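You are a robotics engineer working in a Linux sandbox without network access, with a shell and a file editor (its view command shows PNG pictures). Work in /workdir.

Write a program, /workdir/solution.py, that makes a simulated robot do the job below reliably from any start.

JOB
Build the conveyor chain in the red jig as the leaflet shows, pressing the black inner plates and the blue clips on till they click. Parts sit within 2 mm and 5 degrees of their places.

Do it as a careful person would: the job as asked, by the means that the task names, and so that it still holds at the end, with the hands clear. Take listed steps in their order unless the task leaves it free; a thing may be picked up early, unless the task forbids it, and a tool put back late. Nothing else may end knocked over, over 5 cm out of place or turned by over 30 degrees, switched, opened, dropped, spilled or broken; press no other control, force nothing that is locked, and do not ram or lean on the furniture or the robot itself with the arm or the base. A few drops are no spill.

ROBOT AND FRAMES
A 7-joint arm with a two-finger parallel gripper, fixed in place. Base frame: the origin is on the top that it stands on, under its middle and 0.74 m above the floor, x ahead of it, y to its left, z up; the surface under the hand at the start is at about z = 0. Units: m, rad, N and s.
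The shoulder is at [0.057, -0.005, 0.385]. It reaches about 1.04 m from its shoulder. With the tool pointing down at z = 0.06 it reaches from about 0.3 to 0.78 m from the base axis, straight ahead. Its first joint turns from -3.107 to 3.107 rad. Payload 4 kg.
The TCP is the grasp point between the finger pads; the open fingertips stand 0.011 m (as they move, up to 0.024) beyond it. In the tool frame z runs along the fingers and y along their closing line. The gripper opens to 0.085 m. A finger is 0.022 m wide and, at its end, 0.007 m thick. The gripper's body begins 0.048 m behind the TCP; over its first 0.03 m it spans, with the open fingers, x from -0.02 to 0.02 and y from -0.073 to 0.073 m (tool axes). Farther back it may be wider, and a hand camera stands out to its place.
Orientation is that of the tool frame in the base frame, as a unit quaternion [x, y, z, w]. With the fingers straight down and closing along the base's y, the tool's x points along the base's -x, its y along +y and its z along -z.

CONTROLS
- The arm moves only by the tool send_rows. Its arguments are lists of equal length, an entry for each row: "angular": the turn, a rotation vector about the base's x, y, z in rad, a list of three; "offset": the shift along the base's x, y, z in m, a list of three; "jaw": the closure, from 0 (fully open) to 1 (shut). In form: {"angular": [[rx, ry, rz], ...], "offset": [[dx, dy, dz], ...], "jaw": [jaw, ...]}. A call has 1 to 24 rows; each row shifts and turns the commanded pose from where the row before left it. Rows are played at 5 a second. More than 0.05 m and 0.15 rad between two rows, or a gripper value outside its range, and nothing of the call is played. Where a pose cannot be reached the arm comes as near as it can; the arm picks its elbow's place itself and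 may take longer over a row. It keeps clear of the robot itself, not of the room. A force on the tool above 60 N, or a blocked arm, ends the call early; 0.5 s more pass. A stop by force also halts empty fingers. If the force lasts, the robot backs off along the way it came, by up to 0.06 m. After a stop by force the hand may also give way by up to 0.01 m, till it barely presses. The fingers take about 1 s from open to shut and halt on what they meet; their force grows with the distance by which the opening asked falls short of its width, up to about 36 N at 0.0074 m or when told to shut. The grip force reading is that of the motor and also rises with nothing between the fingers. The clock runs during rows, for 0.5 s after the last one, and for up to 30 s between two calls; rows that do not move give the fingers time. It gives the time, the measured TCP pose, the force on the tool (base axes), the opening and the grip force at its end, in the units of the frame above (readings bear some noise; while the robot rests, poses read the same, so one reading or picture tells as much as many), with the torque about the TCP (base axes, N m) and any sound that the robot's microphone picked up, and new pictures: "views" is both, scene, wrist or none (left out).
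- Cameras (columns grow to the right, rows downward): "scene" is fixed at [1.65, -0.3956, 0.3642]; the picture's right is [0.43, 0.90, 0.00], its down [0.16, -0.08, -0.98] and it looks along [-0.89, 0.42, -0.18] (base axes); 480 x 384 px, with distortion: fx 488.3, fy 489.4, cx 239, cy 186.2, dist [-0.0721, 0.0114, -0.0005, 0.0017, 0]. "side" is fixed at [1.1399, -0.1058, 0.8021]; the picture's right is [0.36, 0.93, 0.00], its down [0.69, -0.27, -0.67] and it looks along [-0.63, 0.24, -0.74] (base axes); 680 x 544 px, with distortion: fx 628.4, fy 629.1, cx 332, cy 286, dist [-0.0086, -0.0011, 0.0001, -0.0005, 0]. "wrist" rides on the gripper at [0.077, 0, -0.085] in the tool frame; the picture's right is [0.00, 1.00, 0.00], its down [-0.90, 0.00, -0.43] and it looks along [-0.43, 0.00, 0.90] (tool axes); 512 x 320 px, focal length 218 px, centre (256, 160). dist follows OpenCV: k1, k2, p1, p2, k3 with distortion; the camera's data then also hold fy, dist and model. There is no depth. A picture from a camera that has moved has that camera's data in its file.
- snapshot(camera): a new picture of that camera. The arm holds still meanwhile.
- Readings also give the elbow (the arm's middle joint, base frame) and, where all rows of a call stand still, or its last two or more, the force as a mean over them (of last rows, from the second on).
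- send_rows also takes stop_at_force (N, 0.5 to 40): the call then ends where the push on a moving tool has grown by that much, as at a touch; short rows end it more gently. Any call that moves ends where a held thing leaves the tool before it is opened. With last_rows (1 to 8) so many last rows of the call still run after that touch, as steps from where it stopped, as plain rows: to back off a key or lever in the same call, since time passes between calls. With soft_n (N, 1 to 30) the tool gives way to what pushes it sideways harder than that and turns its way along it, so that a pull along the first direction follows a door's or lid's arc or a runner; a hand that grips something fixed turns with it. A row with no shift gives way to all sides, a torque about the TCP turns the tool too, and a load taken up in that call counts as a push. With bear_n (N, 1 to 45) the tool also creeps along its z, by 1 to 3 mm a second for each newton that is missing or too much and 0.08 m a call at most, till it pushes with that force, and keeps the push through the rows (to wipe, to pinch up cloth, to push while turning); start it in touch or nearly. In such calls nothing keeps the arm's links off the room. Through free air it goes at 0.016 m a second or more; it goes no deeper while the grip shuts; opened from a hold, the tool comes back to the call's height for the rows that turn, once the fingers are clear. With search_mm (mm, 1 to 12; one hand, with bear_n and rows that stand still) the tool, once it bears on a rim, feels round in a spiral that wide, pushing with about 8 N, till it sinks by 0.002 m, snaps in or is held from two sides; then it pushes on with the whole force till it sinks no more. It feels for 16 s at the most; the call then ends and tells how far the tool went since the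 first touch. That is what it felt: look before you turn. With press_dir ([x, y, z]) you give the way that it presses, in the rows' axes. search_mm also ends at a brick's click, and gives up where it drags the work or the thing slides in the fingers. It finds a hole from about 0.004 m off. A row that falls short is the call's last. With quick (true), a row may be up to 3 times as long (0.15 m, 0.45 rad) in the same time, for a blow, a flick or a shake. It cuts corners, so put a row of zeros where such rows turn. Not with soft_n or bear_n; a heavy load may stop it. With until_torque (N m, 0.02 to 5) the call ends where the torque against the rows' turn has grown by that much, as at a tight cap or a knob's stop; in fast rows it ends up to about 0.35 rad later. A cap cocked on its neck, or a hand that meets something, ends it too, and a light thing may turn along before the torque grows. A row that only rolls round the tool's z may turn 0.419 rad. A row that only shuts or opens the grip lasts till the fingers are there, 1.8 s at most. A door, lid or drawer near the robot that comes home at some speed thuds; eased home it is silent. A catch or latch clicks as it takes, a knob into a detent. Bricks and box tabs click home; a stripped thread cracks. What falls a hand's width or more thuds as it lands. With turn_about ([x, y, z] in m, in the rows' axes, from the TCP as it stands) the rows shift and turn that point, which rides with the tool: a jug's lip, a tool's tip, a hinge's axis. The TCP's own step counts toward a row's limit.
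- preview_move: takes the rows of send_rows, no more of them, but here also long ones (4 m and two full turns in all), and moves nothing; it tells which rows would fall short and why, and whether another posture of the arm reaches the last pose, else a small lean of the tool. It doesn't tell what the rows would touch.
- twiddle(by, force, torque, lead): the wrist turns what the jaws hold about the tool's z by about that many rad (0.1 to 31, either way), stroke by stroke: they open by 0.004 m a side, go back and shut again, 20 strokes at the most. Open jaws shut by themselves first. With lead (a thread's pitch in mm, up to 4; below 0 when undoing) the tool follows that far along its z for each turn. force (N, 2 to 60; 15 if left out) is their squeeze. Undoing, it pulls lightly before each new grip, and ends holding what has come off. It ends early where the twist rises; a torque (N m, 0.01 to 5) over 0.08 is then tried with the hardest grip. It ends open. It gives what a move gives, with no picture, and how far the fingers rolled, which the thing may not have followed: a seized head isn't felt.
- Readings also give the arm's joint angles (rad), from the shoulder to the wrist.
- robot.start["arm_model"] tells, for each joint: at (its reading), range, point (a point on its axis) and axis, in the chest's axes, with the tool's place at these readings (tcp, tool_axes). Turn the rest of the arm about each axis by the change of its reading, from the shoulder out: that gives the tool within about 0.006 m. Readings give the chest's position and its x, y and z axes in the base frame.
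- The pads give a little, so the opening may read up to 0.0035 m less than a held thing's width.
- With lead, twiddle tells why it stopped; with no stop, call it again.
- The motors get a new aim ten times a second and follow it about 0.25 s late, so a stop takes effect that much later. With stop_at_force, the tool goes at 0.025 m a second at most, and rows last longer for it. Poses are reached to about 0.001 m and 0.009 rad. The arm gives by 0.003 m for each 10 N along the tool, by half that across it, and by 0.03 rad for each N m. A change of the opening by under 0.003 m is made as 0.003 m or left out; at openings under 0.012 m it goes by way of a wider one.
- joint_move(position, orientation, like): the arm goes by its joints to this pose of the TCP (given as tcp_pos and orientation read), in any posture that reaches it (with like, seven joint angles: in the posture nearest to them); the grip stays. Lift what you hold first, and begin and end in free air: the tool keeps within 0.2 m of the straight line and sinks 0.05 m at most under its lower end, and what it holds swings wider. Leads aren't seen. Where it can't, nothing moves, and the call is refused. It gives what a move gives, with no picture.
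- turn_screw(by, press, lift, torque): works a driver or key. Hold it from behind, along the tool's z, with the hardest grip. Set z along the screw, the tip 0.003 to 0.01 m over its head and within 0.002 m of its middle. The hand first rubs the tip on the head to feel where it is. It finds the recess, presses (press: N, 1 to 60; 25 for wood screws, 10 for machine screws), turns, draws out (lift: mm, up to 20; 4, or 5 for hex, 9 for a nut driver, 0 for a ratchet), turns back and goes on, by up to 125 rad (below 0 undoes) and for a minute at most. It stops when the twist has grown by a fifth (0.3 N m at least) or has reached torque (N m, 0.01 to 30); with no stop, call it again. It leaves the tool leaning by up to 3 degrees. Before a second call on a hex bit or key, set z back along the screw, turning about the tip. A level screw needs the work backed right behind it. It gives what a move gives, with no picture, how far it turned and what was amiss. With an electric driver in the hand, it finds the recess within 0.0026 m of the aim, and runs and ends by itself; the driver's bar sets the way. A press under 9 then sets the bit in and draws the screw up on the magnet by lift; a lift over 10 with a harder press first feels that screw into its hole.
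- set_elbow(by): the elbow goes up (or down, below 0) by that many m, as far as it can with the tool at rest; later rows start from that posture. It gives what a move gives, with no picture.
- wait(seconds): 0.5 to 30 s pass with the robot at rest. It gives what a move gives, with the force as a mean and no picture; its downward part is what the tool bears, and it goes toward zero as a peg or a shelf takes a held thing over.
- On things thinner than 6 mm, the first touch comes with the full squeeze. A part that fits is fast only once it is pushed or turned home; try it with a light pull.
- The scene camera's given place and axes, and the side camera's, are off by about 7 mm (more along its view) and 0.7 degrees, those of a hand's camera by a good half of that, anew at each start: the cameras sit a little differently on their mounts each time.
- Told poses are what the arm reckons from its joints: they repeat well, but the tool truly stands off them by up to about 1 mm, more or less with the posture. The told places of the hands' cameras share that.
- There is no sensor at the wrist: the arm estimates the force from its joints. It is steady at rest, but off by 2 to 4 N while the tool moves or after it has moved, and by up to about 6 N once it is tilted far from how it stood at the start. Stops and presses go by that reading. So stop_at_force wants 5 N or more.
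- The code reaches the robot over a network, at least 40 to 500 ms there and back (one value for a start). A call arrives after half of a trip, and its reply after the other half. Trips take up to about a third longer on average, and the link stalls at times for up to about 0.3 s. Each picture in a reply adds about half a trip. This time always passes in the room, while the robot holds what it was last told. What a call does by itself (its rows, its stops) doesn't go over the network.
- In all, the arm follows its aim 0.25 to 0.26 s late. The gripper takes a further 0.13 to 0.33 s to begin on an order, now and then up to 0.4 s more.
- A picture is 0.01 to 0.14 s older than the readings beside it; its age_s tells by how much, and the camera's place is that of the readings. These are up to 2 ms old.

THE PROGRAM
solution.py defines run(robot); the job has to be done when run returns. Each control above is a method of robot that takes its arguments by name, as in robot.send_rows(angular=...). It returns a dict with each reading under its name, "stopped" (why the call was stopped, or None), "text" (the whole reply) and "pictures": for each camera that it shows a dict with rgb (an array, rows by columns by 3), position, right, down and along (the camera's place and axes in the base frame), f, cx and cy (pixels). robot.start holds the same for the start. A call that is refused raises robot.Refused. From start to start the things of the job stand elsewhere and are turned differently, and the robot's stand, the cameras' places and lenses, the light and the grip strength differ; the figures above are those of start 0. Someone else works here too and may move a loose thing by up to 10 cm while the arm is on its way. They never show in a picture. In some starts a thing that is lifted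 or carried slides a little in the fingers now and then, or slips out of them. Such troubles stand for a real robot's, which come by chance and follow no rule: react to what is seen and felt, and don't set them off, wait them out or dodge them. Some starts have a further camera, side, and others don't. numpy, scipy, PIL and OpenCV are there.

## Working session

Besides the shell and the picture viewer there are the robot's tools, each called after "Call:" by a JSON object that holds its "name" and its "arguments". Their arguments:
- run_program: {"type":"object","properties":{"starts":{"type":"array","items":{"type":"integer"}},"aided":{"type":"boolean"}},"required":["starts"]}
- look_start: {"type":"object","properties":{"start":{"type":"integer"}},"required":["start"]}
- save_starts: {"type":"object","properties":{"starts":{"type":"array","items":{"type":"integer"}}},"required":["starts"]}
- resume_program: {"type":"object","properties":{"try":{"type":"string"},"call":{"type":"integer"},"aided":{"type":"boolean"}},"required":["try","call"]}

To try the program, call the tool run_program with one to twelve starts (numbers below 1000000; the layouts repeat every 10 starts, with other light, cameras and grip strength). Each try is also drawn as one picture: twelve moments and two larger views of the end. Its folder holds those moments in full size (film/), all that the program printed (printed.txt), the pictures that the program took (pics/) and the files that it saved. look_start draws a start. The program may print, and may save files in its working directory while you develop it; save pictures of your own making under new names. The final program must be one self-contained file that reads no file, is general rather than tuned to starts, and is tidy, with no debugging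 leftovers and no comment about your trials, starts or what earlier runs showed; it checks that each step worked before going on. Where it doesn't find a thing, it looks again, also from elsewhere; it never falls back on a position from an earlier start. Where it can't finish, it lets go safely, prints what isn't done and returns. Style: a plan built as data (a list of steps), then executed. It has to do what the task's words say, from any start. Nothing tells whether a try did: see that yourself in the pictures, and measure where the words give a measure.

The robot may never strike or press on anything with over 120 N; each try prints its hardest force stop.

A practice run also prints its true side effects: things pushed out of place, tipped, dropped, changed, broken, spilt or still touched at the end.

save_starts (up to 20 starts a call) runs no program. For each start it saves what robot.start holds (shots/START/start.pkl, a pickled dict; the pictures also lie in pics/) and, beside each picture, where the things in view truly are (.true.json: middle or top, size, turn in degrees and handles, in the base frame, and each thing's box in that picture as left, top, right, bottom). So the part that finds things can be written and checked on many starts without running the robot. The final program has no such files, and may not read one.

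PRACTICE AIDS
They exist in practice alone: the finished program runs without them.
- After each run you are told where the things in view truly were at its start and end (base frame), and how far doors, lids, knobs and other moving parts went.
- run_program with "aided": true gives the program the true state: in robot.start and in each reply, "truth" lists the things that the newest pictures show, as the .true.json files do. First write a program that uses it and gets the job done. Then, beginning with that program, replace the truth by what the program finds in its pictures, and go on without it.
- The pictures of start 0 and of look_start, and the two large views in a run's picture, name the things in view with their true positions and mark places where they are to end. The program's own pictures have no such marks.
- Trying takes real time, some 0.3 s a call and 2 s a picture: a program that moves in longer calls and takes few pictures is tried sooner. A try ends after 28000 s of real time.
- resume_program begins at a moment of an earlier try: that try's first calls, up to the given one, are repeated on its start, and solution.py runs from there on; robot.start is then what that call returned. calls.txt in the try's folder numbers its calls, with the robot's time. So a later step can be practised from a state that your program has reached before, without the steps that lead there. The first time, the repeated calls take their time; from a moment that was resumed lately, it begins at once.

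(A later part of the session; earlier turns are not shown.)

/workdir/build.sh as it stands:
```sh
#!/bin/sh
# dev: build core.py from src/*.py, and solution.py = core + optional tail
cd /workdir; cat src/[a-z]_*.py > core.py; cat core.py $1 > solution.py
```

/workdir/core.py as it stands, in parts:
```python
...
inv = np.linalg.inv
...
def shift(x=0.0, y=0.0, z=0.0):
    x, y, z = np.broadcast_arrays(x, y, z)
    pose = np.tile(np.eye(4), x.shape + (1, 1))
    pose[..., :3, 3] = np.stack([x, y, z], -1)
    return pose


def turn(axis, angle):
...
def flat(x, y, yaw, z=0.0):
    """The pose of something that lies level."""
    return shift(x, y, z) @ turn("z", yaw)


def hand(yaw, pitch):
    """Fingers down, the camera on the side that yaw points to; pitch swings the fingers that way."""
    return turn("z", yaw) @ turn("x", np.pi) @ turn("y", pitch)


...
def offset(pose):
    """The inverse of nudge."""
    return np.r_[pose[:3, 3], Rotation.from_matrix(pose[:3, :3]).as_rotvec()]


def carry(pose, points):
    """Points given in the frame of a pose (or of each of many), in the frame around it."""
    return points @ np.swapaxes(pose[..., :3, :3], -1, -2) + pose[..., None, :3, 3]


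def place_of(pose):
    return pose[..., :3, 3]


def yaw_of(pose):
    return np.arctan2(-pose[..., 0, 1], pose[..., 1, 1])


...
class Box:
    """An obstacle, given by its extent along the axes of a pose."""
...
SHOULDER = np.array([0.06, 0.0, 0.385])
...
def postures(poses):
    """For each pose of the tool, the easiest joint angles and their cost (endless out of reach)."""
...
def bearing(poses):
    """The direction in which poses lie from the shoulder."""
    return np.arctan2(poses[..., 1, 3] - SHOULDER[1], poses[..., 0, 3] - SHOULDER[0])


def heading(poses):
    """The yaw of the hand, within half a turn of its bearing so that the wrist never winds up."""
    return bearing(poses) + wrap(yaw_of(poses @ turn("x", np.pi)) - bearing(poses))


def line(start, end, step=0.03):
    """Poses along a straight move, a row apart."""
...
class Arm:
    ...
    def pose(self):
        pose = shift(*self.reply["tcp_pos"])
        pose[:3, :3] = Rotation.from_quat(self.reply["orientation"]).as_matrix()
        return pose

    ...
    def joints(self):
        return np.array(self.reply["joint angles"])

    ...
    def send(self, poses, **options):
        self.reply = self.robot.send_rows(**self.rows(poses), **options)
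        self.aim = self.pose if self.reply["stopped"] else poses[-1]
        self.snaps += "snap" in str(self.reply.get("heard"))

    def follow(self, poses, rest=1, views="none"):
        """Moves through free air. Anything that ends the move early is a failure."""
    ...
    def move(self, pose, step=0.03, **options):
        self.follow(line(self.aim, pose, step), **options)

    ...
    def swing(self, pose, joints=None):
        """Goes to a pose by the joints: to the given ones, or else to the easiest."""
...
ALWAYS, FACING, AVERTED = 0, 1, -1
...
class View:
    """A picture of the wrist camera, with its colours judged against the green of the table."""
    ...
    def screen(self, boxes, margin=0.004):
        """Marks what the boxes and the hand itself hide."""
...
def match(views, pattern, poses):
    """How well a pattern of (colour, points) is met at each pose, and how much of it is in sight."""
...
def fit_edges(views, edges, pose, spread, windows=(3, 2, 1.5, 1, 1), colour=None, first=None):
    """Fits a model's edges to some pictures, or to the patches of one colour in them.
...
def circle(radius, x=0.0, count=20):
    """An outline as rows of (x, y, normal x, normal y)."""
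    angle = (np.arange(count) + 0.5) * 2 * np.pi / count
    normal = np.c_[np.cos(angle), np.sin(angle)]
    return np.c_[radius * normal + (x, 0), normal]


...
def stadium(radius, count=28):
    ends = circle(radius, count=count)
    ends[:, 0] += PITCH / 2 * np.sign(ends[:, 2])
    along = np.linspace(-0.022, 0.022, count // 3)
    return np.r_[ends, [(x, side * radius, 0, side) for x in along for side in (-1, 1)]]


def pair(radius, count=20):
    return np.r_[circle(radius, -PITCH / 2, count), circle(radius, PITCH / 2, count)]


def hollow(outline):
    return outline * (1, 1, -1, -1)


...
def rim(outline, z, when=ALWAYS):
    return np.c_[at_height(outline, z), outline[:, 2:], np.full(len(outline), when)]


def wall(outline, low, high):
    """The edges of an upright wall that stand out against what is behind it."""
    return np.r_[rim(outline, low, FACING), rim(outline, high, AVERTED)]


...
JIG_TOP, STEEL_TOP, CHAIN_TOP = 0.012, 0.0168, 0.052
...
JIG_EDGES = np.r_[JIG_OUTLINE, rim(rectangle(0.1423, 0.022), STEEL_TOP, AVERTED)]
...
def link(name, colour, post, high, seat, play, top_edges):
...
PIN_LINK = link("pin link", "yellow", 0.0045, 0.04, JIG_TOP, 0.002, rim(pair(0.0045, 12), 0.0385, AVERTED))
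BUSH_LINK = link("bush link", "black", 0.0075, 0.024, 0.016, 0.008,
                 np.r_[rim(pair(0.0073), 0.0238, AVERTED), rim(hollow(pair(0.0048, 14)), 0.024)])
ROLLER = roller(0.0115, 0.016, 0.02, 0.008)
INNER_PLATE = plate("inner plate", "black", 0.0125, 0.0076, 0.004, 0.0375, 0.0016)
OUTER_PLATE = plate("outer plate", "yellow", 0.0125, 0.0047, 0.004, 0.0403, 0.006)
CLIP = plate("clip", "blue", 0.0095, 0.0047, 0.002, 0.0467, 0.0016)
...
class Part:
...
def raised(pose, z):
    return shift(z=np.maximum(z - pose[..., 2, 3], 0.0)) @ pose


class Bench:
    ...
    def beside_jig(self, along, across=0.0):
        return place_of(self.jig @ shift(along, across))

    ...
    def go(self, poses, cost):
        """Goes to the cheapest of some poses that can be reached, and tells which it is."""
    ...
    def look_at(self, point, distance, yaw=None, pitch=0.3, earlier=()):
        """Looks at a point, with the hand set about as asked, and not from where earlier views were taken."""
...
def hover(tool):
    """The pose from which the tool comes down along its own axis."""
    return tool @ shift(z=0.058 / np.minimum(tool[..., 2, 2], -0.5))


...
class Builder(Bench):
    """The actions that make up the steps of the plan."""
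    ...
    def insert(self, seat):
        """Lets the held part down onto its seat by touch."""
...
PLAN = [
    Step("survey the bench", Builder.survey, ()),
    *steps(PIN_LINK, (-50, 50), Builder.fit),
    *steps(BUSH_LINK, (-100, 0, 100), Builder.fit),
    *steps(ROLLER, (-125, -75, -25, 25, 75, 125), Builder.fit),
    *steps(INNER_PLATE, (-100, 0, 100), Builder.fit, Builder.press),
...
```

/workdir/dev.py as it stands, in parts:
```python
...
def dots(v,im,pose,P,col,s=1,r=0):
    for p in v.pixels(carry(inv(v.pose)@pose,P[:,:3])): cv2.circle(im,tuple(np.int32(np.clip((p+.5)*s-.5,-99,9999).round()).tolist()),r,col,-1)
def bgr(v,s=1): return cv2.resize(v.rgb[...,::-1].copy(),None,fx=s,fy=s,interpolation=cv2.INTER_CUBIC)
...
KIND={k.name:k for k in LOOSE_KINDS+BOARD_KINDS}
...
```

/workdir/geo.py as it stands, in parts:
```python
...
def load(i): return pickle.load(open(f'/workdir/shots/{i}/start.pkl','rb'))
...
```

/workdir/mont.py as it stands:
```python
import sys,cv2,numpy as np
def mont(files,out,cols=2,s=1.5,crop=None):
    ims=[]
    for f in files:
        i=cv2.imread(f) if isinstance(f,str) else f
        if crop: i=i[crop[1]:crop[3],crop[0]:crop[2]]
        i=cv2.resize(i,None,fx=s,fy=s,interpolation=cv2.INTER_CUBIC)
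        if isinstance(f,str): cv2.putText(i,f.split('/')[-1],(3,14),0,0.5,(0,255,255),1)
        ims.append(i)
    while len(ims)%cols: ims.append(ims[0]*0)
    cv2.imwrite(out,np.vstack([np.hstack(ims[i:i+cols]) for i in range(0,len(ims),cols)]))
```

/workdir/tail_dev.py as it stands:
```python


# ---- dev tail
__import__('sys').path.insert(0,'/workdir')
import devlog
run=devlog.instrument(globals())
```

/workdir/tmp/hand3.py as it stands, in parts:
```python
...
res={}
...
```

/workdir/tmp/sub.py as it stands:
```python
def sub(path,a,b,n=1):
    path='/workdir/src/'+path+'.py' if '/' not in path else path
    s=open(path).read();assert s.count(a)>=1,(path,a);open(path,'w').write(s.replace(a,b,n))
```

```bash
cd /workdir; cat >> tmp/hand3.py <<'E'
DD=[e for e in D if e['true'] is not None];r=np.array(res['C']);a=np.array(res['A']);n0=np.array(res['none'])
for k in KIND: m=np.array([e['kind']==k for e in DD]);print(k,r[m].mean(0),r[m].std(0))
for d in sorted({e['d'] for e in DD}): m=np.array([e['d']==d for e in DD]);print(d,r[m].mean(0),r[m].std(0))
W=np.argsort(-np.hypot(r[:,0],r[:,1]))[:8]
for i in W: e=DD[i];print(e['d'],e['call'],e['kind'],n0[i],a[i],r[i],'fit-prior',(offset(inv(e['prior'])@e['pose'])*1000))
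ims=[]
for i in W[:2]:
    e=DD[i];v=e['view'];s=2;im=bgr(v,s);dots(v,im,e['jig'],JIG_EDGES,(0,255,0),s,1);dots(v,im,e['J'],JIG_EDGES,(0,0,255),s,1);ims.append(im)
cv2.imwrite('tmp/a.png',np.vstack(ims))
E
OMP_NUM_THREADS=1 python3 tmp/hand3.py
```

```text
none 156 mean [0.39 0.13 0.22 0.73] std [0.73 0.71 0.5  0.28] max [2.95 2.6  1.62 0.98] >1.2: 0.23076923076923078
A 156 mean [ 0.34 -0.02  0.02  0.87] std [0.76 0.67 0.62 0.19] max [2.95 1.88 1.53 0.98] >1.2: 0.22435897435897437
B 156 mean [ 0.31 -0.03 -0.01  0.87] std [0.81 0.68 0.62 0.19] max [2.95 1.88 1.67 0.98] >1.2: 0.24358974358974358
B2 156 mean [ 0.27 -0.03 -0.07  0.83] std [0.77 0.68 0.62 0.19] max [2.95 1.88 1.66 0.98] >1.2: 0.23076923076923078
C 156 mean [ 0.34 -0.01  0.04  0.81] std [0.76 0.67 0.6  0.16] max [3.12 1.88 1.76 0.98] >1.2: 0.23076923076923078
pin link [-0.05  0.19 -0.18  0.94] [0.56 1.01 0.65 0.04]
bush link [-0.18 -0.08 -0.24  0.91] [0.6  0.85 0.56 0.04]
roller [0.31 0.03 0.09 0.88] [0.5  0.54 0.47 0.04]
inner plate [ 0.45  0.1  -0.01  0.77] [0.72 0.42 0.47 0.07]
outer plate [ 1.42 -0.18  0.39  0.63] [0.83 0.43 0.73 0.1 ]
clip [ 0.59 -0.19  0.28  0.47] [0.65 0.43 0.61 0.08]
runs/012_start10 [0.58 0.2  0.21 0.77] [0.66 0.81 0.5  0.18]
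runs/012_start11 [ 0.2   0.05 -0.14  0.85] [0.48 0.73 0.49 0.1 ]
runs/012_start12 [ 0.32 -0.17  0.18  0.8 ] [0.64 0.53 0.7  0.19]
runs/012_start13 [ 0.33 -0.09  0.18  0.77] [0.68 0.64 0.67 0.19]
runs/012_start14 [ 0.46 -0.13 -0.02  0.8 ] [0.68 0.57 0.74 0.15]
runs/012_start15 [ 0.15 -0.41 -0.03  0.8 ] [0.65 0.59 0.49 0.16]
runs/012_start16 [ 0.41 -0.17  0.2   0.79] [0.94 0.51 0.48 0.19]
runs/012_start17 [0.41 0.34 0.18 0.83] [1.24 0.76 0.61 0.14]
runs/012_start18 [ 0.14  0.18 -0.15  0.9 ] [0.46 0.54 0.47 0.05]
runs/012_start19 [ 0.32  0.13 -0.25  0.81] [0.71 0.58 0.5  0.17]
runs/012_start17 281 outer plate [1.98 0.48 1.03 0.39] [ 1.98 -0.11  1.15  0.86] [ 3.12 -0.01  0.72  0.74] fit-prior [ 0.83 -0.05 -0.38 -0.41  7.89  7.27]
runs/012_start16 286 outer plate [ 2.84 -0.28  0.79  0.65] [ 2.84 -0.64  0.88  0.71] [ 2.87 -0.67  0.13  0.49] fit-prior [ -0.95   0.45  -0.07   0.31 -13.57  -0.45]
runs/012_start14 245 outer plate [2.01 0.27 0.7  0.85] [ 2.01 -0.02  0.77  0.84] [2.47 0.09 1.15 0.62] fit-prior [ 0.89 -0.64 -0.34 -0.86 10.85 -8.66]
runs/012_start17 51 pin link [-1.36  2.6  -0.14  0.17] [-1.62  1.45 -0.41  0.97] [-1.59  1.44 -0.42  0.96] fit-prior [-0.58 -0.04  0.03  3.66  0.84 -0.84]
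runs/012_start17 80 bush link [-0.73  1.3   0.36  0.81] [-1.45  1.6  -0.26  0.96] [-1.42  1.58 -0.13  0.9 ] fit-prior [-0.52 -0.91  0.05 -0.93 -2.24 -1.15]
runs/012_start12 265 outer plate [ 2.2  -0.38  1.19  0.81] [ 2.2  -0.74  1.27  0.81] [ 1.98 -0.68  1.76  0.55] fit-prior [ 1.02 -0.39 -0.32  0.49 12.52 -0.78]
runs/012_start15 37 pin link [ 0.71 -1.75 -0.99  0.96] [ 0.59 -1.88 -1.36  0.96] [ 0.56 -1.88 -1.27  0.96] fit-prior [-0.89  1.17  0.07  2.39 -1.66 -8.67]
runs/012_start15 248 outer plate [ 1.88 -0.31  0.46  0.62] [ 1.88 -0.82  0.56  0.86] [ 1.77 -0.73 -0.13  0.62] fit-prior [-0.03  0.25 -0.2  -0.04  9.08 -2.94]
```

View /workdir/tmp/a.png

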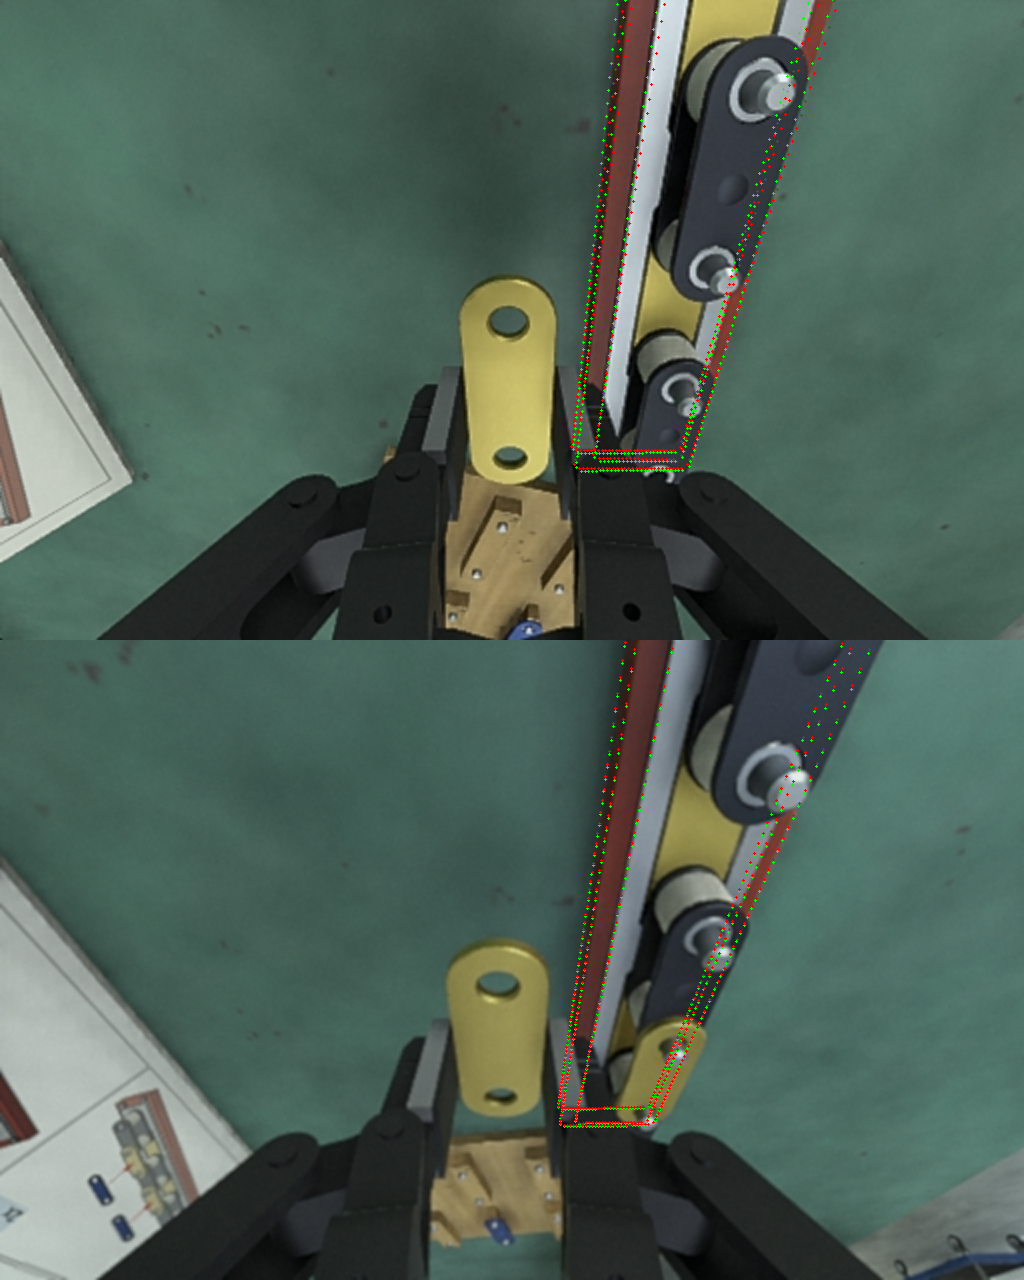

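```bash
cd /workdir; cat > tmp/hand4.py <<'E'
import sys,pickle;sys.path.insert(0,'/workdir')
from dev import *
np.set_printoptions(precision=2)
D=[e for e in pickle.load(open('tmp/hand.pkl','rb')) if e['true'] is not None];seq=[s.arguments for s in PLAN if s.action is Builder.fit]
for e in D:
    v=e['view'];k=KIND[e['kind']];part=Part(k,e['pose']);jig=e['jig'];along=seq[e['num']][1]
    v.screen(e['screens']+[part.box,Box((-0.155, 0.155), (-.0125,.0125), (0, CHAIN_TOP), jig)]);j,sh=fit_edges([v],JIG_EDGES,jig,(0.0005, 0.0005, 0.0005, 0, 0, 0.002),(1.5,1,1))
    e['dj']=place_of(e['J']@shift(along))-place_of(j@shift(along));v.screen([],margin=.002)
    e['prior2']=v.told@inv(e['cam'])@inv(v.tool)@e['prior']
def ev(name,k,edges,sp=(0.0015, 0.0015, 0.0006, 0.015, 0.015, 0.02),prior='prior2',win=(3,2,1.5,1,1)):
    R=[]
    for e in D:
        if e['kind']!=k.name: continue
        v=e['view'];p,sh=fit_edges([v],edges,e[prior],np.multiply(sp,(1,1,1,1,1,k is not ROLLER)),win)
        r=e['true']-Part(k,p).centre-e['dj'];H=turn('z',heading(v.tool))[:3,:3];R.append(np.r_[H.T@r*1000,sh,H.T@(place_of(p)-place_of(e[prior]))*1000])
    R=np.array(R);print('%-22s'%name,len(R),'mean',R.mean(0),'std',R.std(0)[:3],'max',abs(R).max(0)[:3])
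if __name__=='__main__':
  for k in KIND.values():
    ev(k.name+' none',k,k.edges,(1e-6,)*6);ev(k.name+' old',k,k.edges,prior='prior');ev(k.name,k,k.edges)
  for k,r,h in((INNER_PLATE,.0125,.0076),(OUTER_PLATE,.0125,.0047),(CLIP,.0095,.0047)):
    H=k.high
    ev(k.name+' outline',k,wall(stadium(r),0,H))
    ev(k.name+' holes',k,wall(hollow(pair(h,14)),0,H))
    for b in (.0005,.001):
        ev(k.name+' bev %g'%b,k,np.r_[wall(stadium(r),b,H-b*.5),wall(hollow(pair(h,14)),b,H)])
        ev(k.name+' hole %g'%b,k,np.r_[wall(stadium(r),0,H),wall(hollow(pair(h,14)),b*1.5,H)])
E
OMP_NUM_THREADS=1 python3 tmp/hand4.py
```

```text
pin link none          20 mean [ 0.01 -0.12 -0.55  0.3  -0.   -0.    0.  ] std [0.87 0.38 0.68] max [1.73 0.89 1.86]
pin link old           20 mean [ 0.84  0.3  -0.39  0.59 -0.7  -0.17 -0.19] std [0.5  0.41 0.65] max [1.88 1.62 1.36]
pin link               20 mean [ 0.71  0.17 -0.34  0.61 -0.56 -0.28 -0.21] std [0.5  0.41 0.64] max [1.72 1.16 1.54]
bush link none         30 mean [ 0.23 -0.03 -0.41  0.45 -0.   -0.    0.  ] std [0.85 0.43 0.59] max [2.42 0.96 1.82]
bush link old          30 mean [ 0.76  0.24 -0.35  0.71 -0.44 -0.09 -0.07] std [0.4  0.53 0.55] max [1.6  1.45 1.53]
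bush link              30 mean [ 0.76  0.23 -0.35  0.7  -0.46 -0.26 -0.06] std [0.42 0.54 0.57] max [1.64 1.43 1.64]
roller none            60 mean [ 0.09 -0.15 -0.28  0.47 -0.   -0.    0.  ] std [0.54 0.47 0.48] max [1.3  1.44 1.27]
roller old             60 mean [ 0.48  0.18  0.03  0.72 -0.25 -0.05 -0.23] std [0.42 0.46 0.48] max [1.77 1.67 1.38]
roller                 60 mean [ 0.39  0.13 -0.06  0.71 -0.36 -0.28 -0.22] std [0.41 0.48 0.49] max [1.33 1.67 1.22]
inner plate none       10 mean [ 0.55 -0.04  0.27  0.44 -0.   -0.    0.  ] std [0.97 0.4  0.55] max [2.16 0.6  1.11]
inner plate old        10 mean [ 1.12  0.27  0.43  0.65 -0.35 -0.01 -0.1 ] std [0.76 0.47 0.35] max [2.95 0.95 0.97]
inner plate            10 mean [ 1.09  0.27  0.39  0.65 -0.53 -0.32 -0.12] std [0.77 0.46 0.39] max [2.83 0.95 1.  ]
outer plate none       18 mean [ 0.27 -0.46  0.21  0.45 -0.   -0.    0.  ] std [1.09 0.43 0.6 ] max [2.68 1.04 1.17]
outer plate old        18 mean [ 1.07 -0.12  0.53  0.6  -0.62  0.05 -0.19] std [0.95 0.52 0.66] max [2.84 1.   1.34]
outer plate            18 mean [ 0.89 -0.18  0.4   0.6  -0.61 -0.28 -0.2 ] std [0.87 0.49 0.7 ] max [2.76 0.99 1.44]
clip none              18 mean [ 0.56 -0.46  0.27  0.53 -0.   -0.    0.  ] std [0.73 0.49 0.61] max [1.81 1.15 1.25]
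clip old               18 mean [ 0.78 -0.12  0.34  0.78 -0.22  0.11  0.01] std [0.5  0.49 0.49] max [1.95 1.1  1.1 ]
clip                   18 mean [ 0.76 -0.14  0.28  0.79 -0.19 -0.32 -0.02] std [0.58 0.49 0.54] max [2.1  1.08 1.19]
inner plate outline    10 mean [ 1.1   0.26  0.4   0.82 -0.54 -0.3  -0.14] std [0.77 0.44 0.37] max [2.82 0.86 1.  ]
inner plate holes      10 mean [ 0.69  0.19  0.06  0.5  -0.16 -0.23  0.21] std [0.67 0.42 0.54] max [2.18 0.91 1.28]
inner plate bev 0.0005 10 mean [ 0.9   0.25  0.26  0.72 -0.36 -0.3   0.  ] std [0.72 0.45 0.4 ] max [2.59 0.94 0.89]
inner plate hole 0.0005 10 mean [ 1.07  0.26  0.33  0.78 -0.52 -0.3  -0.07] std [0.75 0.44 0.37] max [2.78 0.93 0.91]
inner plate bev 0.001  10 mean [ 0.69  0.26  0.13  0.86 -0.16 -0.3   0.14] std [0.68 0.45 0.41] max [2.32 0.88 0.81]
inner plate hole 0.001 10 mean [ 1.11  0.27  0.49  0.84 -0.56 -0.31 -0.22] std [0.74 0.44 0.42] max [2.76 0.89 1.11]
outer plate outline    18 mean [ 0.91 -0.2   0.47  0.8  -0.62 -0.27 -0.26] std [0.83 0.43 0.61] max [2.71 0.92 1.6 ]
outer plate holes      18 mean [ 0.46 -0.25  0.1   0.49 -0.2  -0.21  0.11] std [0.75 0.48 0.67] max [2.32 1.05 1.45]
outer plate bev 0.0005 18 mean [ 0.73 -0.15  0.3   0.7  -0.46 -0.31 -0.1 ] std [0.86 0.45 0.62] max [2.45 0.93 1.27]
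outer plate hole 0.0005 18 mean [ 0.86 -0.14  0.45  0.71 -0.57 -0.32 -0.25] std [0.85 0.44 0.58] max [2.7  0.92 1.32]
outer plate bev 0.001  18 mean [ 0.56 -0.14  0.24  0.72 -0.29 -0.32 -0.04] std [0.82 0.45 0.58] max [2.13 0.84 1.26]
outer plate hole 0.001 18 mean [ 0.82 -0.14  0.55  0.7  -0.53 -0.32 -0.34] std [0.86 0.45 0.6 ] max [2.66 0.87 1.38]
clip outline           18 mean [ 0.78 -0.15  0.39  0.83 -0.22 -0.31 -0.12] std [0.63 0.45 0.55] max [2.08 1.03 1.21]
clip holes             18 mean [ 0.74 -0.13  0.1   0.71 -0.18 -0.33  0.17] std [0.5  0.5  0.58] max [1.73 1.12 1.2 ]
clip bev 0.0005        18 mean [ 0.62 -0.14  0.2   0.87 -0.06 -0.32  0.06] std [0.6  0.49 0.56] max [1.81 1.11 1.12]
clip hole 0.0005       18 mean [ 0.77 -0.14  0.34  0.87 -0.2  -0.32 -0.08] std [0.59 0.49 0.55] max [2.03 1.1  1.2 ]
clip bev 0.001         18 mean [ 0.47 -0.14  0.15  0.89  0.08 -0.32  0.12] std [0.57 0.48 0.57] max [1.56 1.12 1.25]
clip hole 0.001        18 mean [ 0.7  -0.14  0.44  0.88 -0.14 -0.32 -0.17] std [0.56 0.48 0.58] max [1.97 1.06 1.37]
```

```bash
cd /workdir; cat > tmp/srch.py <<'E'
import sys,pickle;sys.path.insert(0,'/workdir')
from dev import *
np.set_printoptions(precision=2)
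R={}
for d in sorted(sum((glob.glob(a) for a in sys.argv[1:]),[])):
    for e in pickle.load(open(d+'/log.pkl','rb')):
        if 'reply' in e:
            if 'tcp_pos' in e['reply']: r=e['reply'];T=shift(*r['tcp_pos']);T[:3,:3]=Rotation.from_quat(r['orientation']).as_matrix()
            continue
        if e['tag']=='inhand': k=e['kind'];held=inv(T)@e['pose']
        if e['tag'] in('touch','search'):
            m=turn('z',-heading(T))[:3,:3]@(T@held)[:3,:3]@e['miss'][:3]*1000
            R.setdefault((e['tag'],k,e['tag']=='touch' and m[2]>1.5),[]).append(m)
for key in sorted(R): a=np.array(R[key]);print(key,len(a),a.mean(0),a.std(0))
for t in(('touch',False),('touch',True),('search',False)): a=np.concatenate([R[k] for k in R if (k[0],k[2])==t]);print(t,len(a),a.mean(0),a.std(0))
E
OMP_NUM_THREADS=1 python3 tmp/srch.py 'runs/012_*'
```

```text
('search', 'bush link', False) 1 [-1.19 -1.74 -0.15] [0. 0. 0.]
('search', 'clip', False) 7 [-1.36 -0.4   0.1 ] [0.83 0.53 0.23]
('search', 'inner plate', False) 9 [-1.35 -0.7  -0.27] [0.34 0.63 0.18]
('search', 'outer plate', False) 3 [-1.95  0.48 -0.45] [0.67 0.59 0.2 ]
('search', 'pin link', False) 3 [ 0.65 -0.72  0.73] [2.18 1.29 1.  ]
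('search', 'roller', False) 9 [-0.15 -0.3   1.37] [0.45 0.38 2.92]
('touch', 'bush link', np.False_) 24 [-0.39 -0.07  0.53] [0.32 0.38 0.38]
('touch', 'bush link', np.True_) 6 [-0.51 -0.21 14.92] [ 0.31  0.33 13.12]
('touch', 'clip', np.False_) 7 [-0.15 -0.04  0.21] [0.29 0.36 0.64]
('touch', 'clip', np.True_) 11 [-0.24  0.22  2.42] [0.28 0.2  0.69]
('touch', 'inner plate', np.False_) 20 [0.   0.13 0.06] [0.34 0.32 0.37]
('touch', 'inner plate', np.True_) 10 [0.2  0.21 2.14] [0.43 0.48 0.22]
('touch', 'outer plate', np.False_) 8 [-0.33 -0.07 -0.48] [0.58 0.31 0.21]
('touch', 'outer plate', np.True_) 10 [-0.73  0.2   8.35] [0.48 0.42 1.43]
('touch', 'pin link', np.False_) 15 [-0.6  -0.19  0.17] [0.39 0.34 0.59]
('touch', 'pin link', np.True_) 5 [-0.04 -0.3   3.32] [0.53 0.17 0.73]
('touch', 'roller', np.False_) 40 [-0.07 -0.    0.15] [0.34 0.37 0.41]
('touch', 'roller', np.True_) 20 [ 0.06  0.07 19.5 ] [0.32 0.38 0.49]
('touch', False) 114 [-0.22 -0.02  0.18] [0.42 0.37 0.5 ]
('touch', True) 62 [-0.16  0.08 10.13] [0.5  0.4  8.54]
('search', False) 32 [-0.88 -0.45  0.35] [1.15 0.75 1.74]
```

```bash
cd /workdir; cat > tmp/hand5.py <<'E'
import sys;sys.path.insert(0,'/workdir/tmp')
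from hand4 import *
for ins in (0,.0002):
  for lo,hi in ((.001,.0005),(.001,.001),(.0015,.001)):
    print('inset',ins,lo,hi)
    W=lambda r,H:wall(stadium(r-ins),min(lo,H/2),H-min(hi,H/4))
    ev('pin',PIN_LINK,np.r_[W(.0125,.004),rim(pair(0.0045, 12), 0.0385, AVERTED)])
    ev('bush',BUSH_LINK,np.r_[W(.0125,.004),rim(pair(0.0073), 0.0238, AVERTED), rim(hollow(pair(0.0048, 14)), 0.024)])
    ev('roller',ROLLER,np.r_[wall(circle(.0115-ins, count=36), lo, .016-hi), rim(hollow(circle(0.0078, count=28)), .016)])
    for k,r,h in((INNER_PLATE,.0125,.0076),(OUTER_PLATE,.0125,.0047),(CLIP,.0095,.0047)):
        ev(k.name,k,np.r_[W(r,k.high),wall(hollow(pair(h,14)),min(lo,k.high/2),k.high)])
E
OMP_NUM_THREADS=1 python3 tmp/hand5.py
```

```text
inset 0 0.001 0.0005
pin                    20 mean [ 0.74  0.15 -0.53  0.63 -0.7  -0.26 -0.02] std [0.81 0.46 0.7 ] max [2.79 0.91 1.84]
bush                   30 mean [ 0.09  0.18 -0.74  0.76  0.17 -0.21  0.33] std [0.5  0.58 0.68] max [1.1  1.46 2.3 ]
roller                 60 mean [ 0.12  0.17 -0.27  0.71 -0.06 -0.32 -0.01] std [0.41 0.45 0.52] max [1.21 1.66 1.53]
inner plate            10 mean [ 0.69  0.26  0.13  0.86 -0.16 -0.3   0.14] std [0.68 0.45 0.41] max [2.32 0.88 0.81]
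outer plate            18 mean [ 0.56 -0.14  0.24  0.72 -0.29 -0.32 -0.04] std [0.82 0.45 0.58] max [2.13 0.84 1.26]
clip                   18 mean [ 0.47 -0.14  0.15  0.89  0.08 -0.32  0.12] std [0.57 0.48 0.57] max [1.56 1.12 1.25]
inset 0 0.001 0.001
pin                    20 mean [ 0.77  0.14 -0.6   0.69 -0.78 -0.24  0.04] std [0.87 0.51 0.75] max [2.86 1.41 2.04]
bush                   30 mean [ 0.07  0.18 -0.85  0.74  0.12 -0.21  0.44] std [0.5  0.57 0.65] max [1.11 1.45 2.34]
roller                 60 mean [ 0.16  0.16 -0.17  0.66 -0.08 -0.31 -0.11] std [0.41 0.45 0.52] max [1.2  1.69 1.2 ]
inner plate            10 mean [ 0.71  0.26 -0.02  0.87 -0.18 -0.3   0.29] std [0.68 0.45 0.44] max [2.34 0.86 1.06]
outer plate            18 mean [ 0.57 -0.14  0.08  0.67 -0.31 -0.32  0.12] std [0.86 0.44 0.57] max [2.21 0.87 1.13]
clip                   18 mean [ 0.47 -0.14  0.15  0.89  0.08 -0.32  0.12] std [0.57 0.48 0.57] max [1.56 1.12 1.25]
inset 0 0.0015 0.001
pin                    20 mean [ 0.67  0.21 -0.6   0.69 -0.69 -0.31  0.05] std [0.89 0.48 0.72] max [2.52 1.51 2.09]
bush                   30 mean [-0.03  0.15 -0.86  0.69  0.24 -0.18  0.45] std [0.72 0.57 0.66] max [2.66 1.45 2.44]
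roller                 60 mean [-0.05  0.17 -0.22  0.66  0.15 -0.32 -0.06] std [0.41 0.44 0.49] max [0.97 1.66 1.34]
inner plate            10 mean [ 0.49  0.26  0.01  0.86  0.03 -0.3   0.26] std [0.64 0.45 0.43] max [2.04 0.89 1.02]
outer plate            18 mean [ 0.53 -0.19  0.06  0.66 -0.27 -0.27  0.14] std [0.83 0.41 0.58] max [1.95 0.81 1.11]
clip                   18 mean [ 0.47 -0.14  0.15  0.89  0.08 -0.32  0.12] std [0.57 0.48 0.57] max [1.56 1.12 1.25]
inset 0.0002 0.001 0.0005
pin                    20 mean [ 0.62  0.2  -0.59  0.69 -0.63 -0.3   0.04] std [0.85 0.48 0.73] max [2.65 1.5  2.04]
bush                   30 mean [-0.1   0.16 -0.89  0.74  0.33 -0.19  0.48] std [0.51 0.58 0.65] max [0.98 1.47 2.42]
roller                 60 mean [-0.02  0.17 -0.28  0.67  0.11 -0.31 -0.01] std [0.42 0.44 0.5 ] max [1.11 1.72 1.36]
inner plate            10 mean [ 0.43  0.25 -0.13  0.83  0.1  -0.3   0.4 ] std [0.65 0.44 0.48] max [2.   0.87 1.25]
outer plate            18 mean [ 0.43 -0.15  0.04  0.71 -0.17 -0.31  0.16] std [0.84 0.43 0.57] max [1.99 0.86 1.06]
clip                   18 mean [ 0.35 -0.15  0.01  0.88  0.21 -0.3   0.26] std [0.52 0.49 0.54] max [1.33 1.1  1.18]
inset 0.0002 0.001 0.001
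pin                    20 mean [ 0.74  0.26 -0.63  0.67 -0.78 -0.35  0.08] std [0.91 0.5  0.71] max [2.73 1.55 2.1 ]
bush                   30 mean [-0.08  0.17 -0.92  0.7   0.28 -0.2   0.51] std [0.51 0.57 0.64] max [1.02 1.46 2.44]
roller                 60 mean [ 0.02  0.15 -0.14  0.66  0.09 -0.3  -0.14] std [0.42 0.45 0.49] max [1.11 1.69 1.32]
inner plate            10 mean [ 0.45  0.25 -0.25  0.84  0.07 -0.29  0.52] std [0.64 0.45 0.52] max [2.02 0.85 1.53]
outer plate            18 mean [ 0.46 -0.15 -0.11  0.64 -0.2  -0.31  0.32] std [0.87 0.44 0.53] max [2.03 0.87 1.12]
clip                   18 mean [ 0.35 -0.15  0.01  0.88  0.21 -0.3   0.26] std [0.52 0.49 0.54] max [1.33 1.1  1.18]
inset 0.0002 0.0015 0.001
pin                    20 mean [ 0.58  0.19 -0.65  0.66 -0.62 -0.29  0.1 ] std [0.83 0.34 0.66] max [2.37 0.68 2.06]
bush                   30 mean [-0.1   0.16 -0.84  0.61  0.32 -0.19  0.43] std [0.75 0.56 0.65] max [2.63 1.46 2.39]
roller                 60 mean [-0.23  0.16 -0.25  0.66  0.36 -0.31 -0.04] std [0.43 0.46 0.47] max [1.22 1.66 1.45]
inner plate            10 mean [ 0.25  0.24 -0.21  0.82  0.28 -0.28  0.48] std [0.62 0.46 0.51] max [1.75 0.91 1.49]
outer plate            18 mean [ 0.47 -0.17 -0.13  0.64 -0.21 -0.29  0.34] std [0.82 0.43 0.55] max [1.76 0.8  1.12]
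clip                   18 mean [ 0.35 -0.15  0.01  0.88  0.21 -0.3   0.26] std [0.52 0.49 0.54] max [1.33 1.1  1.18]
```

```bash
cd /workdir; cat > tmp/hand5.py <<'E'
import sys;sys.path.insert(0,'/workdir/tmp')
from hand4 import *
for lo in (0,.0005,.001):
  for z in (.0385,.0375):
    for r in (.0045,.0043):
      ev('pin %g %g %g'%(lo,z,r),PIN_LINK,np.r_[wall(stadium(.0124),lo,.0035),rim(pair(r, 12), z, AVERTED)])
  ev('pin+face %g'%lo,PIN_LINK,np.r_[wall(stadium(.0124),lo,.0035),rim(pair(.0045, 12), .0385, AVERTED),rim(pair(.0045, 12), .004, FACING)])
W=lambda r,H:wall(stadium(r-.0001),.001,H-.0005)
ev('bush',BUSH_LINK,np.r_[W(.0125,.004),rim(pair(0.0073), 0.0238, AVERTED), rim(hollow(pair(0.0048, 14)), 0.024)])
ev('roller',ROLLER,np.r_[wall(circle(.0115, count=36), .001, .0155), rim(hollow(circle(0.0078, count=28)), .016)])
for k,r,h in((INNER_PLATE,.0125,.0076),(OUTER_PLATE,.0125,.0047),(CLIP,.0095,.0047)):
    for hl in (.001,.0015):
        ev(k.name,k,np.r_[W(r,k.high),wall(hollow(pair(h,14)),hl,k.high)])
E
OMP_NUM_THREADS=1 python3 tmp/hand5.py
```

```text
pin 0 0.0385 0.0045    20 mean [ 0.73  0.15 -0.45  0.68 -0.68 -0.25 -0.1 ] std [0.55 0.43 0.65] max [1.8  1.22 1.7 ]
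pin 0 0.0385 0.0043    20 mean [ 0.88  0.16 -0.48  0.66 -0.79 -0.27 -0.07] std [0.54 0.47 0.65] max [1.91 1.53 1.72]
pin 0 0.0375 0.0045    20 mean [ 1.05  0.15 -0.52  0.64 -0.97 -0.27 -0.03] std [0.75 0.44 0.68] max [3.4  1.06 1.81]
pin 0 0.0375 0.0043    20 mean [ 1.07  0.13 -0.54  0.65 -0.99 -0.24 -0.01] std [0.74 0.46 0.68] max [3.4  1.33 1.85]
pin+face 0             20 mean [ 0.66  0.21 -0.52  0.68 -0.6  -0.32 -0.03] std [0.51 0.42 0.64] max [1.69 1.32 1.79]
pin 0.0005 0.0385 0.0045 20 mean [ 0.86  0.2  -0.54  0.63 -0.84 -0.3  -0.01] std [0.83 0.51 0.68] max [3.06 1.42 1.84]
pin 0.0005 0.0385 0.0043 20 mean [ 0.89  0.19 -0.54  0.64 -0.85 -0.29 -0.01] std [0.82 0.54 0.68] max [3.07 1.58 1.87]
pin 0.0005 0.0375 0.0045 20 mean [ 0.93  0.05 -0.58  0.64 -0.88 -0.17  0.03] std [0.83 0.6  0.69] max [2.95 1.87 1.94]
pin 0.0005 0.0375 0.0043 20 mean [ 0.89  0.08 -0.57  0.65 -0.81 -0.19  0.02] std [0.78 0.57 0.69] max [2.96 1.66 1.97]
pin+face 0.0005        20 mean [ 0.61  0.24 -0.61  0.65 -0.59 -0.34  0.05] std [0.77 0.43 0.69] max [3.01 1.46 1.97]
pin 0.001 0.0385 0.0045 20 mean [ 0.69  0.16 -0.56  0.67 -0.67 -0.25  0.01] std [0.84 0.51 0.72] max [2.71 1.52 2.  ]
pin 0.001 0.0385 0.0043 20 mean [ 0.71  0.15 -0.57  0.67 -0.67 -0.25  0.02] std [0.84 0.43 0.73] max [2.78 1.1  2.04]
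pin 0.001 0.0375 0.0045 20 mean [ 0.72  0.07 -0.58  0.67 -0.67 -0.19  0.03] std [0.87 0.54 0.73] max [2.8  1.67 2.03]
pin 0.001 0.0375 0.0043 20 mean [ 0.77  0.09 -0.57  0.68 -0.69 -0.2   0.02] std [0.87 0.58 0.71] max [2.79 1.68 1.96]
pin+face 0.001         20 mean [ 0.61  0.23 -0.61  0.66 -0.59 -0.33  0.06] std [0.83 0.44 0.74] max [2.71 1.46 2.11]
bush                   30 mean [-0.01  0.18 -0.83  0.75  0.26 -0.21  0.42] std [0.5  0.57 0.67] max [1.04 1.47 2.37]
roller                 60 mean [ 0.12  0.17 -0.27  0.71 -0.06 -0.32 -0.01] std [0.41 0.45 0.52] max [1.21 1.66 1.53]
inner plate            10 mean [ 0.56  0.26 -0.    0.85 -0.03 -0.3   0.27] std [0.67 0.44 0.45] max [2.18 0.87 1.02]
inner plate            10 mean [ 0.53  0.26  0.05  0.88  0.   -0.3   0.22] std [0.65 0.45 0.44] max [2.1  0.87 0.97]
outer plate            18 mean [ 0.47 -0.15  0.14  0.71 -0.2  -0.31  0.07] std [0.81 0.45 0.56] max [2.02 0.88 1.09]
outer plate            18 mean [ 0.44 -0.15  0.17  0.7  -0.17 -0.31  0.04] std [0.84 0.46 0.56] max [2.01 0.88 1.1 ]
clip                   18 mean [ 0.42 -0.15  0.07  0.89  0.14 -0.31  0.2 ] std [0.54 0.48 0.56] max [1.43 1.1  1.18]
clip                   18 mean [ 0.38 -0.13  0.12  0.88  0.18 -0.32  0.15] std [0.55 0.48 0.56] max [1.44 1.09 1.22]
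```

```bash
cd /workdir; cat > tmp/p.py <<'E'
import sys;sys.path.insert(0,'/workdir/tmp')
from sub import sub
# models
sub('d_things',"def link(name, colour, post, high, seat, play, top_edges):","def link(name, colour, post, high, seat, play, edges):")
sub('d_things',"    edges = np.r_[wall(stadium(0.0125), 0, 0.004), top_edges]\n","")
sub('d_things',"wall(circle(radius, count=36), 0, high)","wall(circle(radius, count=36), BEVEL, high - BEVEL / 2)")
sub('d_things',"np.r_[wall(stadium(radius), 0, high), wall(hollow(pair(hole, 14)), 0, high)]","np.r_[wall(stadium(radius - 0.0001), BEVEL, high - BEVEL / 2), wall(hollow(pair(hole, 14)), BEVEL, high)]")
sub('d_things',"""JIG_TOP, 0.002, rim(pair(0.0045, 12), 0.0385, AVERTED))""","""JIG_TOP, 0.002,
                np.r_[wall(stadium(0.0124), 0.0, 0.0035), rim(pair(0.0045, 12), 0.0385, AVERTED)])""")
sub('d_things',"""np.r_[rim(pair(0.0073), 0.0238, AVERTED), rim(hollow(pair(0.0048, 14)), 0.024)])""","""np.r_[wall(stadium(0.0124), 0.0007, 0.0035), rim(pair(0.0073), 0.0238, AVERTED),
                       rim(hollow(pair(0.0048, 14)), 0.024)])""")
sub('d_things',"LENGTHWISE = np.pi / 2\n","LENGTHWISE = np.pi / 2\nBEVEL = 0.001\n")
# arm
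sub('b_arm','''    def follow(self, poses, rest=1, views="none"):''','''    def follow(self, poses, rest=1):''')
sub('b_arm','''self.send(poses[first:first + 24], views=views if first + 24 >= len(poses) else "none")''','''self.send(poses[first:first + 24])''')
sub('b_arm','''    def move(self, pose, step=0.03, **options):
        self.follow(line(self.aim, pose, step), **options)
''','''    def move(self, pose, rest=1):
        self.follow(line(self.aim, pose), rest)

    def picture(self):
        """Comes to rest, and gives a picture of the wrist camera that goes with the readings."""
        self.send(self.aim[None], views="wrist")
        return self.reply["pictures"]["wrist"]
''')
sub('e_bench','''        picture = self.arm.robot.snapshot(camera="wrist")["pictures"]["wrist"]
        view = View(picture, self.arm.pose, self.arm.gap, self.green)''','''        view = View(self.arm.picture(), self.arm.pose, self.arm.gap, self.green)''')
sub('e_bench','''        for yaw, pitch in ((1.57, 0.45), (1.57, -0.15), (0, 0.1), (-1.57, -0.15), (-1.57, 0.45)):
            view = self.look_at(place_of(self.jig), 0.2, yaw_of(self.jig) + yaw, pitch)''','''        for along, yaw, pitch in ((0, 1.57, 0.45), (0.06, 1.57, -0.1), (-0.06, 1.57, -0.1), (0, 0, 0.1),
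                                  (-0.06, -1.57, -0.1), (0.06, -1.57, -0.1), (0, -1.57, 0.45)):
            view = self.look_at(self.beside_jig(along), 0.2, yaw_of(self.jig) + yaw, pitch)''')
sub('e_bench',"if len(views) < 3:","if len(views) < 4:")
sub('e_bench','''        """If the wrist has turned inside out, turns it back, high over the jig."""
        if abs(postures(self.arm.aim)[0][4] - self.arm.joints[4]) > 2:
            high = flat(*SHOULDER[:2], bearing(self.jig)) @ shift(0.40, 0, 0.42) @ hand(0, 0.3)
            self.go(high[None], np.zeros(1))
            self.arm.swing(high)
''','''        """If the wrist has turned inside out or the elbow has sunk, sets them right, high over the jig."""
        arm = self.arm
        if abs(arm.joints[4]) > 1.4 and arm.joints[5] < 0.1 or abs(arm.joints[2]) > 1.4:
            high = lookout(self.jig) @ hand(0, 0.3)
            for goal in (high, raised(arm.aim, 0.32)):
                with suppress(Failure):
                    if arm.aim[2, 3] < 0.3:
                        self.go_to(goal)
            if arm.aim[2, 3] > 0.15:
                arm.swing(high)
''')
sub('e_bench',"        high = flat(*SHOULDER[:2], bearing(arm.aim)) @ shift(0.40, 0, 0.42)\n","        high = lookout(arm.aim)\n")
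sub('e_bench','''class Bench:''','''def lookout(toward):
    """A place high over the table, in the direction of a pose, where the arm can turn freely."""
    return flat(*SHOULDER[:2], bearing(toward)) @ shift(0.40, 0, 0.42)


class Bench:''')
sub('e_bench','''    def look(self):''','''    def go_to(self, pose):
        self.go(pose[None], np.zeros(1))

    def look(self):''')
sub('f_builder',"self.go(hover(grasp.part.pose @ grasp.hold)[None], np.zeros(1))","self.go_to(hover(grasp.part.pose @ grasp.hold))")
sub('f_builder',"builder.go(raised(builder.arm.aim, 0.2)[None], np.zeros(1))","builder.go_to(raised(builder.arm.aim, 0.2))")
E
python3 tmp/p.py; ./build.sh tail_dev.py; cat > tmp/hand6.py <<'E'
import sys;sys.path.insert(0,'/workdir/tmp')
from hand4 import *
for e in D: e['view'].colours={k:np.float32(c) for k,c in e['view'].colours.items()}
def fit(v,k,pose,sp=(0.0015, 0.0015, 0.0006, 0.015, 0.015, 0.02)):
    p,sh=fit_edges([v],k.edges,pose,np.multiply(sp,(1,1,1,1,1,k is not ROLLER)));return sh*np.sqrt(match([v],k.pattern[:1],p)[0]),p
def moved(k,a,b): return np.linalg.norm(carry(a,k.edges[:,:3])-carry(b,k.edges[:,:3]),axis=1).mean()*1000 if k is not ROLLER else np.linalg.norm(place_of(a)-place_of(b))*1000
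rng=np.random.default_rng(0)
for k in KIND.values():
    for sl in ((0,0,0),(.003,0,0),(.006,0,0),(.012,0,0),(0,.005,0),(0,-.005,0),(0,0,.15),(0,0,-.15)):
        R=[]
        for e in [e for e in D if e['kind']==k.name][::1 if sl==(0,0,0) else 3]:
            v=e['view'];T=v.told@inv(e['cam']);pr=shift(z=sl[0])@T@shift(sl[1])@turn('y',sl[2])@inv(T)@e['prior2']
            s,p=fit(v,k,pr);R.append((s,moved(k,pr,p)))
        R=np.array(R);print(k.name,sl,'score %.2f %.2f %.2f'%tuple(np.percentile(R[:,0],(0,50,100))),'moved %.1f %.1f %.1f'%tuple(np.percentile(R[:,1],(0,50,100))),'flag %.2f'%((R[:,0]<.4)|(R[:,1]>2.6)).mean())
E
OMP_NUM_THREADS=1 python3 tmp/hand6.py
```

```text
pin link (0, 0, 0) score 0.39 0.69 0.78 moved 0.3 1.0 2.6 flag 0.10
pin link (0.003, 0, 0) score 0.29 0.40 0.44 moved 0.2 0.7 1.4 flag 0.43
pin link (0.006, 0, 0) score 0.25 0.30 0.42 moved 0.5 1.4 1.8 flag 0.86
pin link (0.012, 0, 0) score 0.01 0.07 0.37 moved 0.3 0.9 1.9 flag 1.00
pin link (0, 0.005, 0) score 0.01 0.10 0.76 moved 0.1 1.1 4.3 flag 1.00
pin link (0, -0.005, 0) score 0.06 0.35 0.81 moved 0.4 1.7 2.9 flag 0.86
pin link (0, 0, 0.15) score 0.01 0.36 0.43 moved 0.1 1.8 2.9 flag 0.86
pin link (0, 0, -0.15) score 0.35 0.39 0.77 moved 0.5 0.9 2.3 flag 0.71
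bush link (0, 0, 0) score 0.57 0.76 0.86 moved 0.2 0.8 2.2 flag 0.00
bush link (0.003, 0, 0) score 0.37 0.67 0.80 moved 0.8 1.6 2.4 flag 0.10
bush link (0.006, 0, 0) score 0.08 0.24 0.39 moved 0.7 1.6 2.4 flag 1.00
bush link (0.012, 0, 0) score 0.05 0.09 0.14 moved 0.4 1.1 1.8 flag 1.00
bush link (0, 0.005, 0) score 0.09 0.18 0.83 moved 0.1 2.1 4.4 flag 1.00
bush link (0, -0.005, 0) score 0.10 0.35 0.72 moved 0.9 2.2 3.7 flag 0.90
bush link (0, 0, 0.15) score 0.34 0.47 0.57 moved 1.6 2.4 3.1 flag 0.40
bush link (0, 0, -0.15) score 0.35 0.46 0.57 moved 0.4 1.0 1.7 flag 0.10
roller (0, 0, 0) score 0.23 0.59 0.81 moved 0.1 0.7 1.6 flag 0.22
roller (0.003, 0, 0) score 0.29 0.51 0.71 moved 1.0 2.0 2.7 flag 0.30
roller (0.006, 0, 0) score 0.00 0.04 0.56 moved 0.9 2.1 3.8 flag 1.00
roller (0.012, 0, 0) score 0.00 0.03 0.11 moved 0.8 1.7 2.9 flag 1.00
roller (0, 0.005, 0) score 0.06 0.17 0.30 moved 0.4 1.8 3.4 flag 1.00
roller (0, -0.005, 0) score 0.00 0.04 0.70 moved 0.5 1.3 4.4 flag 1.00
roller (0, 0, 0.15) score 0.06 0.27 0.43 moved 0.1 1.7 3.2 flag 0.95
roller (0, 0, -0.15) score 0.03 0.42 0.65 moved 0.5 2.2 3.4 flag 0.65
inner plate (0, 0, 0) score 0.78 0.82 0.91 moved 0.3 0.8 1.5 flag 0.00
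inner plate (0.003, 0, 0) score 0.68 0.85 0.86 moved 1.7 2.2 3.0 flag 0.25
inner plate (0.006, 0, 0) score 0.15 0.22 0.40 moved 0.7 1.1 1.3 flag 1.00
inner plate (0.012, 0, 0) score 0.06 0.15 0.20 moved 0.5 0.9 1.4 flag 1.00
inner plate (0, 0.005, 0) score 0.16 0.18 0.23 moved 1.1 1.3 1.4 flag 1.00
inner plate (0, -0.005, 0) score 0.19 0.20 0.74 moved 0.7 1.3 3.3 flag 1.00
inner plate (0, 0, 0.15) score 0.18 0.40 0.42 moved 0.5 0.8 1.0 flag 0.50
inner plate (0, 0, -0.15) score 0.42 0.48 0.53 moved 0.6 1.5 2.5 flag 0.00
outer plate (0, 0, 0) score 0.58 0.73 0.81 moved 0.2 0.7 2.3 flag 0.00
outer plate (0.003, 0, 0) score 0.45 0.52 0.84 moved 0.6 1.7 2.1 flag 0.00
outer plate (0.006, 0, 0) score 0.36 0.40 0.51 moved 0.7 1.5 2.5 flag 0.50
outer plate (0.012, 0, 0) score 0.10 0.21 0.27 moved 0.4 1.2 3.0 flag 1.00
outer plate (0, 0.005, 0) score 0.14 0.15 0.61 moved 0.6 2.0 4.5 flag 1.00
outer plate (0, -0.005, 0) score 0.16 0.38 0.78 moved 0.5 2.0 3.6 flag 0.83
outer plate (0, 0, 0.15) score 0.16 0.38 0.62 moved 0.3 1.6 4.5 flag 1.00
outer plate (0, 0, -0.15) score 0.30 0.46 0.73 moved 0.7 1.6 3.1 flag 0.83
clip (0, 0, 0) score 0.80 0.89 0.91 moved 0.2 0.6 1.3 flag 0.00
clip (0.003, 0, 0) score 0.70 0.88 0.90 moved 1.0 1.8 2.9 flag 0.17
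clip (0.006, 0, 0) score 0.16 0.35 0.50 moved 0.6 1.3 2.8 flag 0.67
clip (0.012, 0, 0) score 0.09 0.12 0.40 moved 0.9 1.2 1.8 flag 1.00
clip (0, 0.005, 0) score 0.18 0.22 0.24 moved 0.2 0.4 1.4 flag 1.00
clip (0, -0.005, 0) score 0.15 0.22 0.81 moved 0.3 0.7 2.9 flag 1.00
clip (0, 0, 0.15) score 0.16 0.48 0.51 moved 0.6 0.8 1.0 flag 0.17
clip (0, 0, -0.15) score 0.44 0.48 0.84 moved 0.8 1.4 3.0 flag 0.17
```

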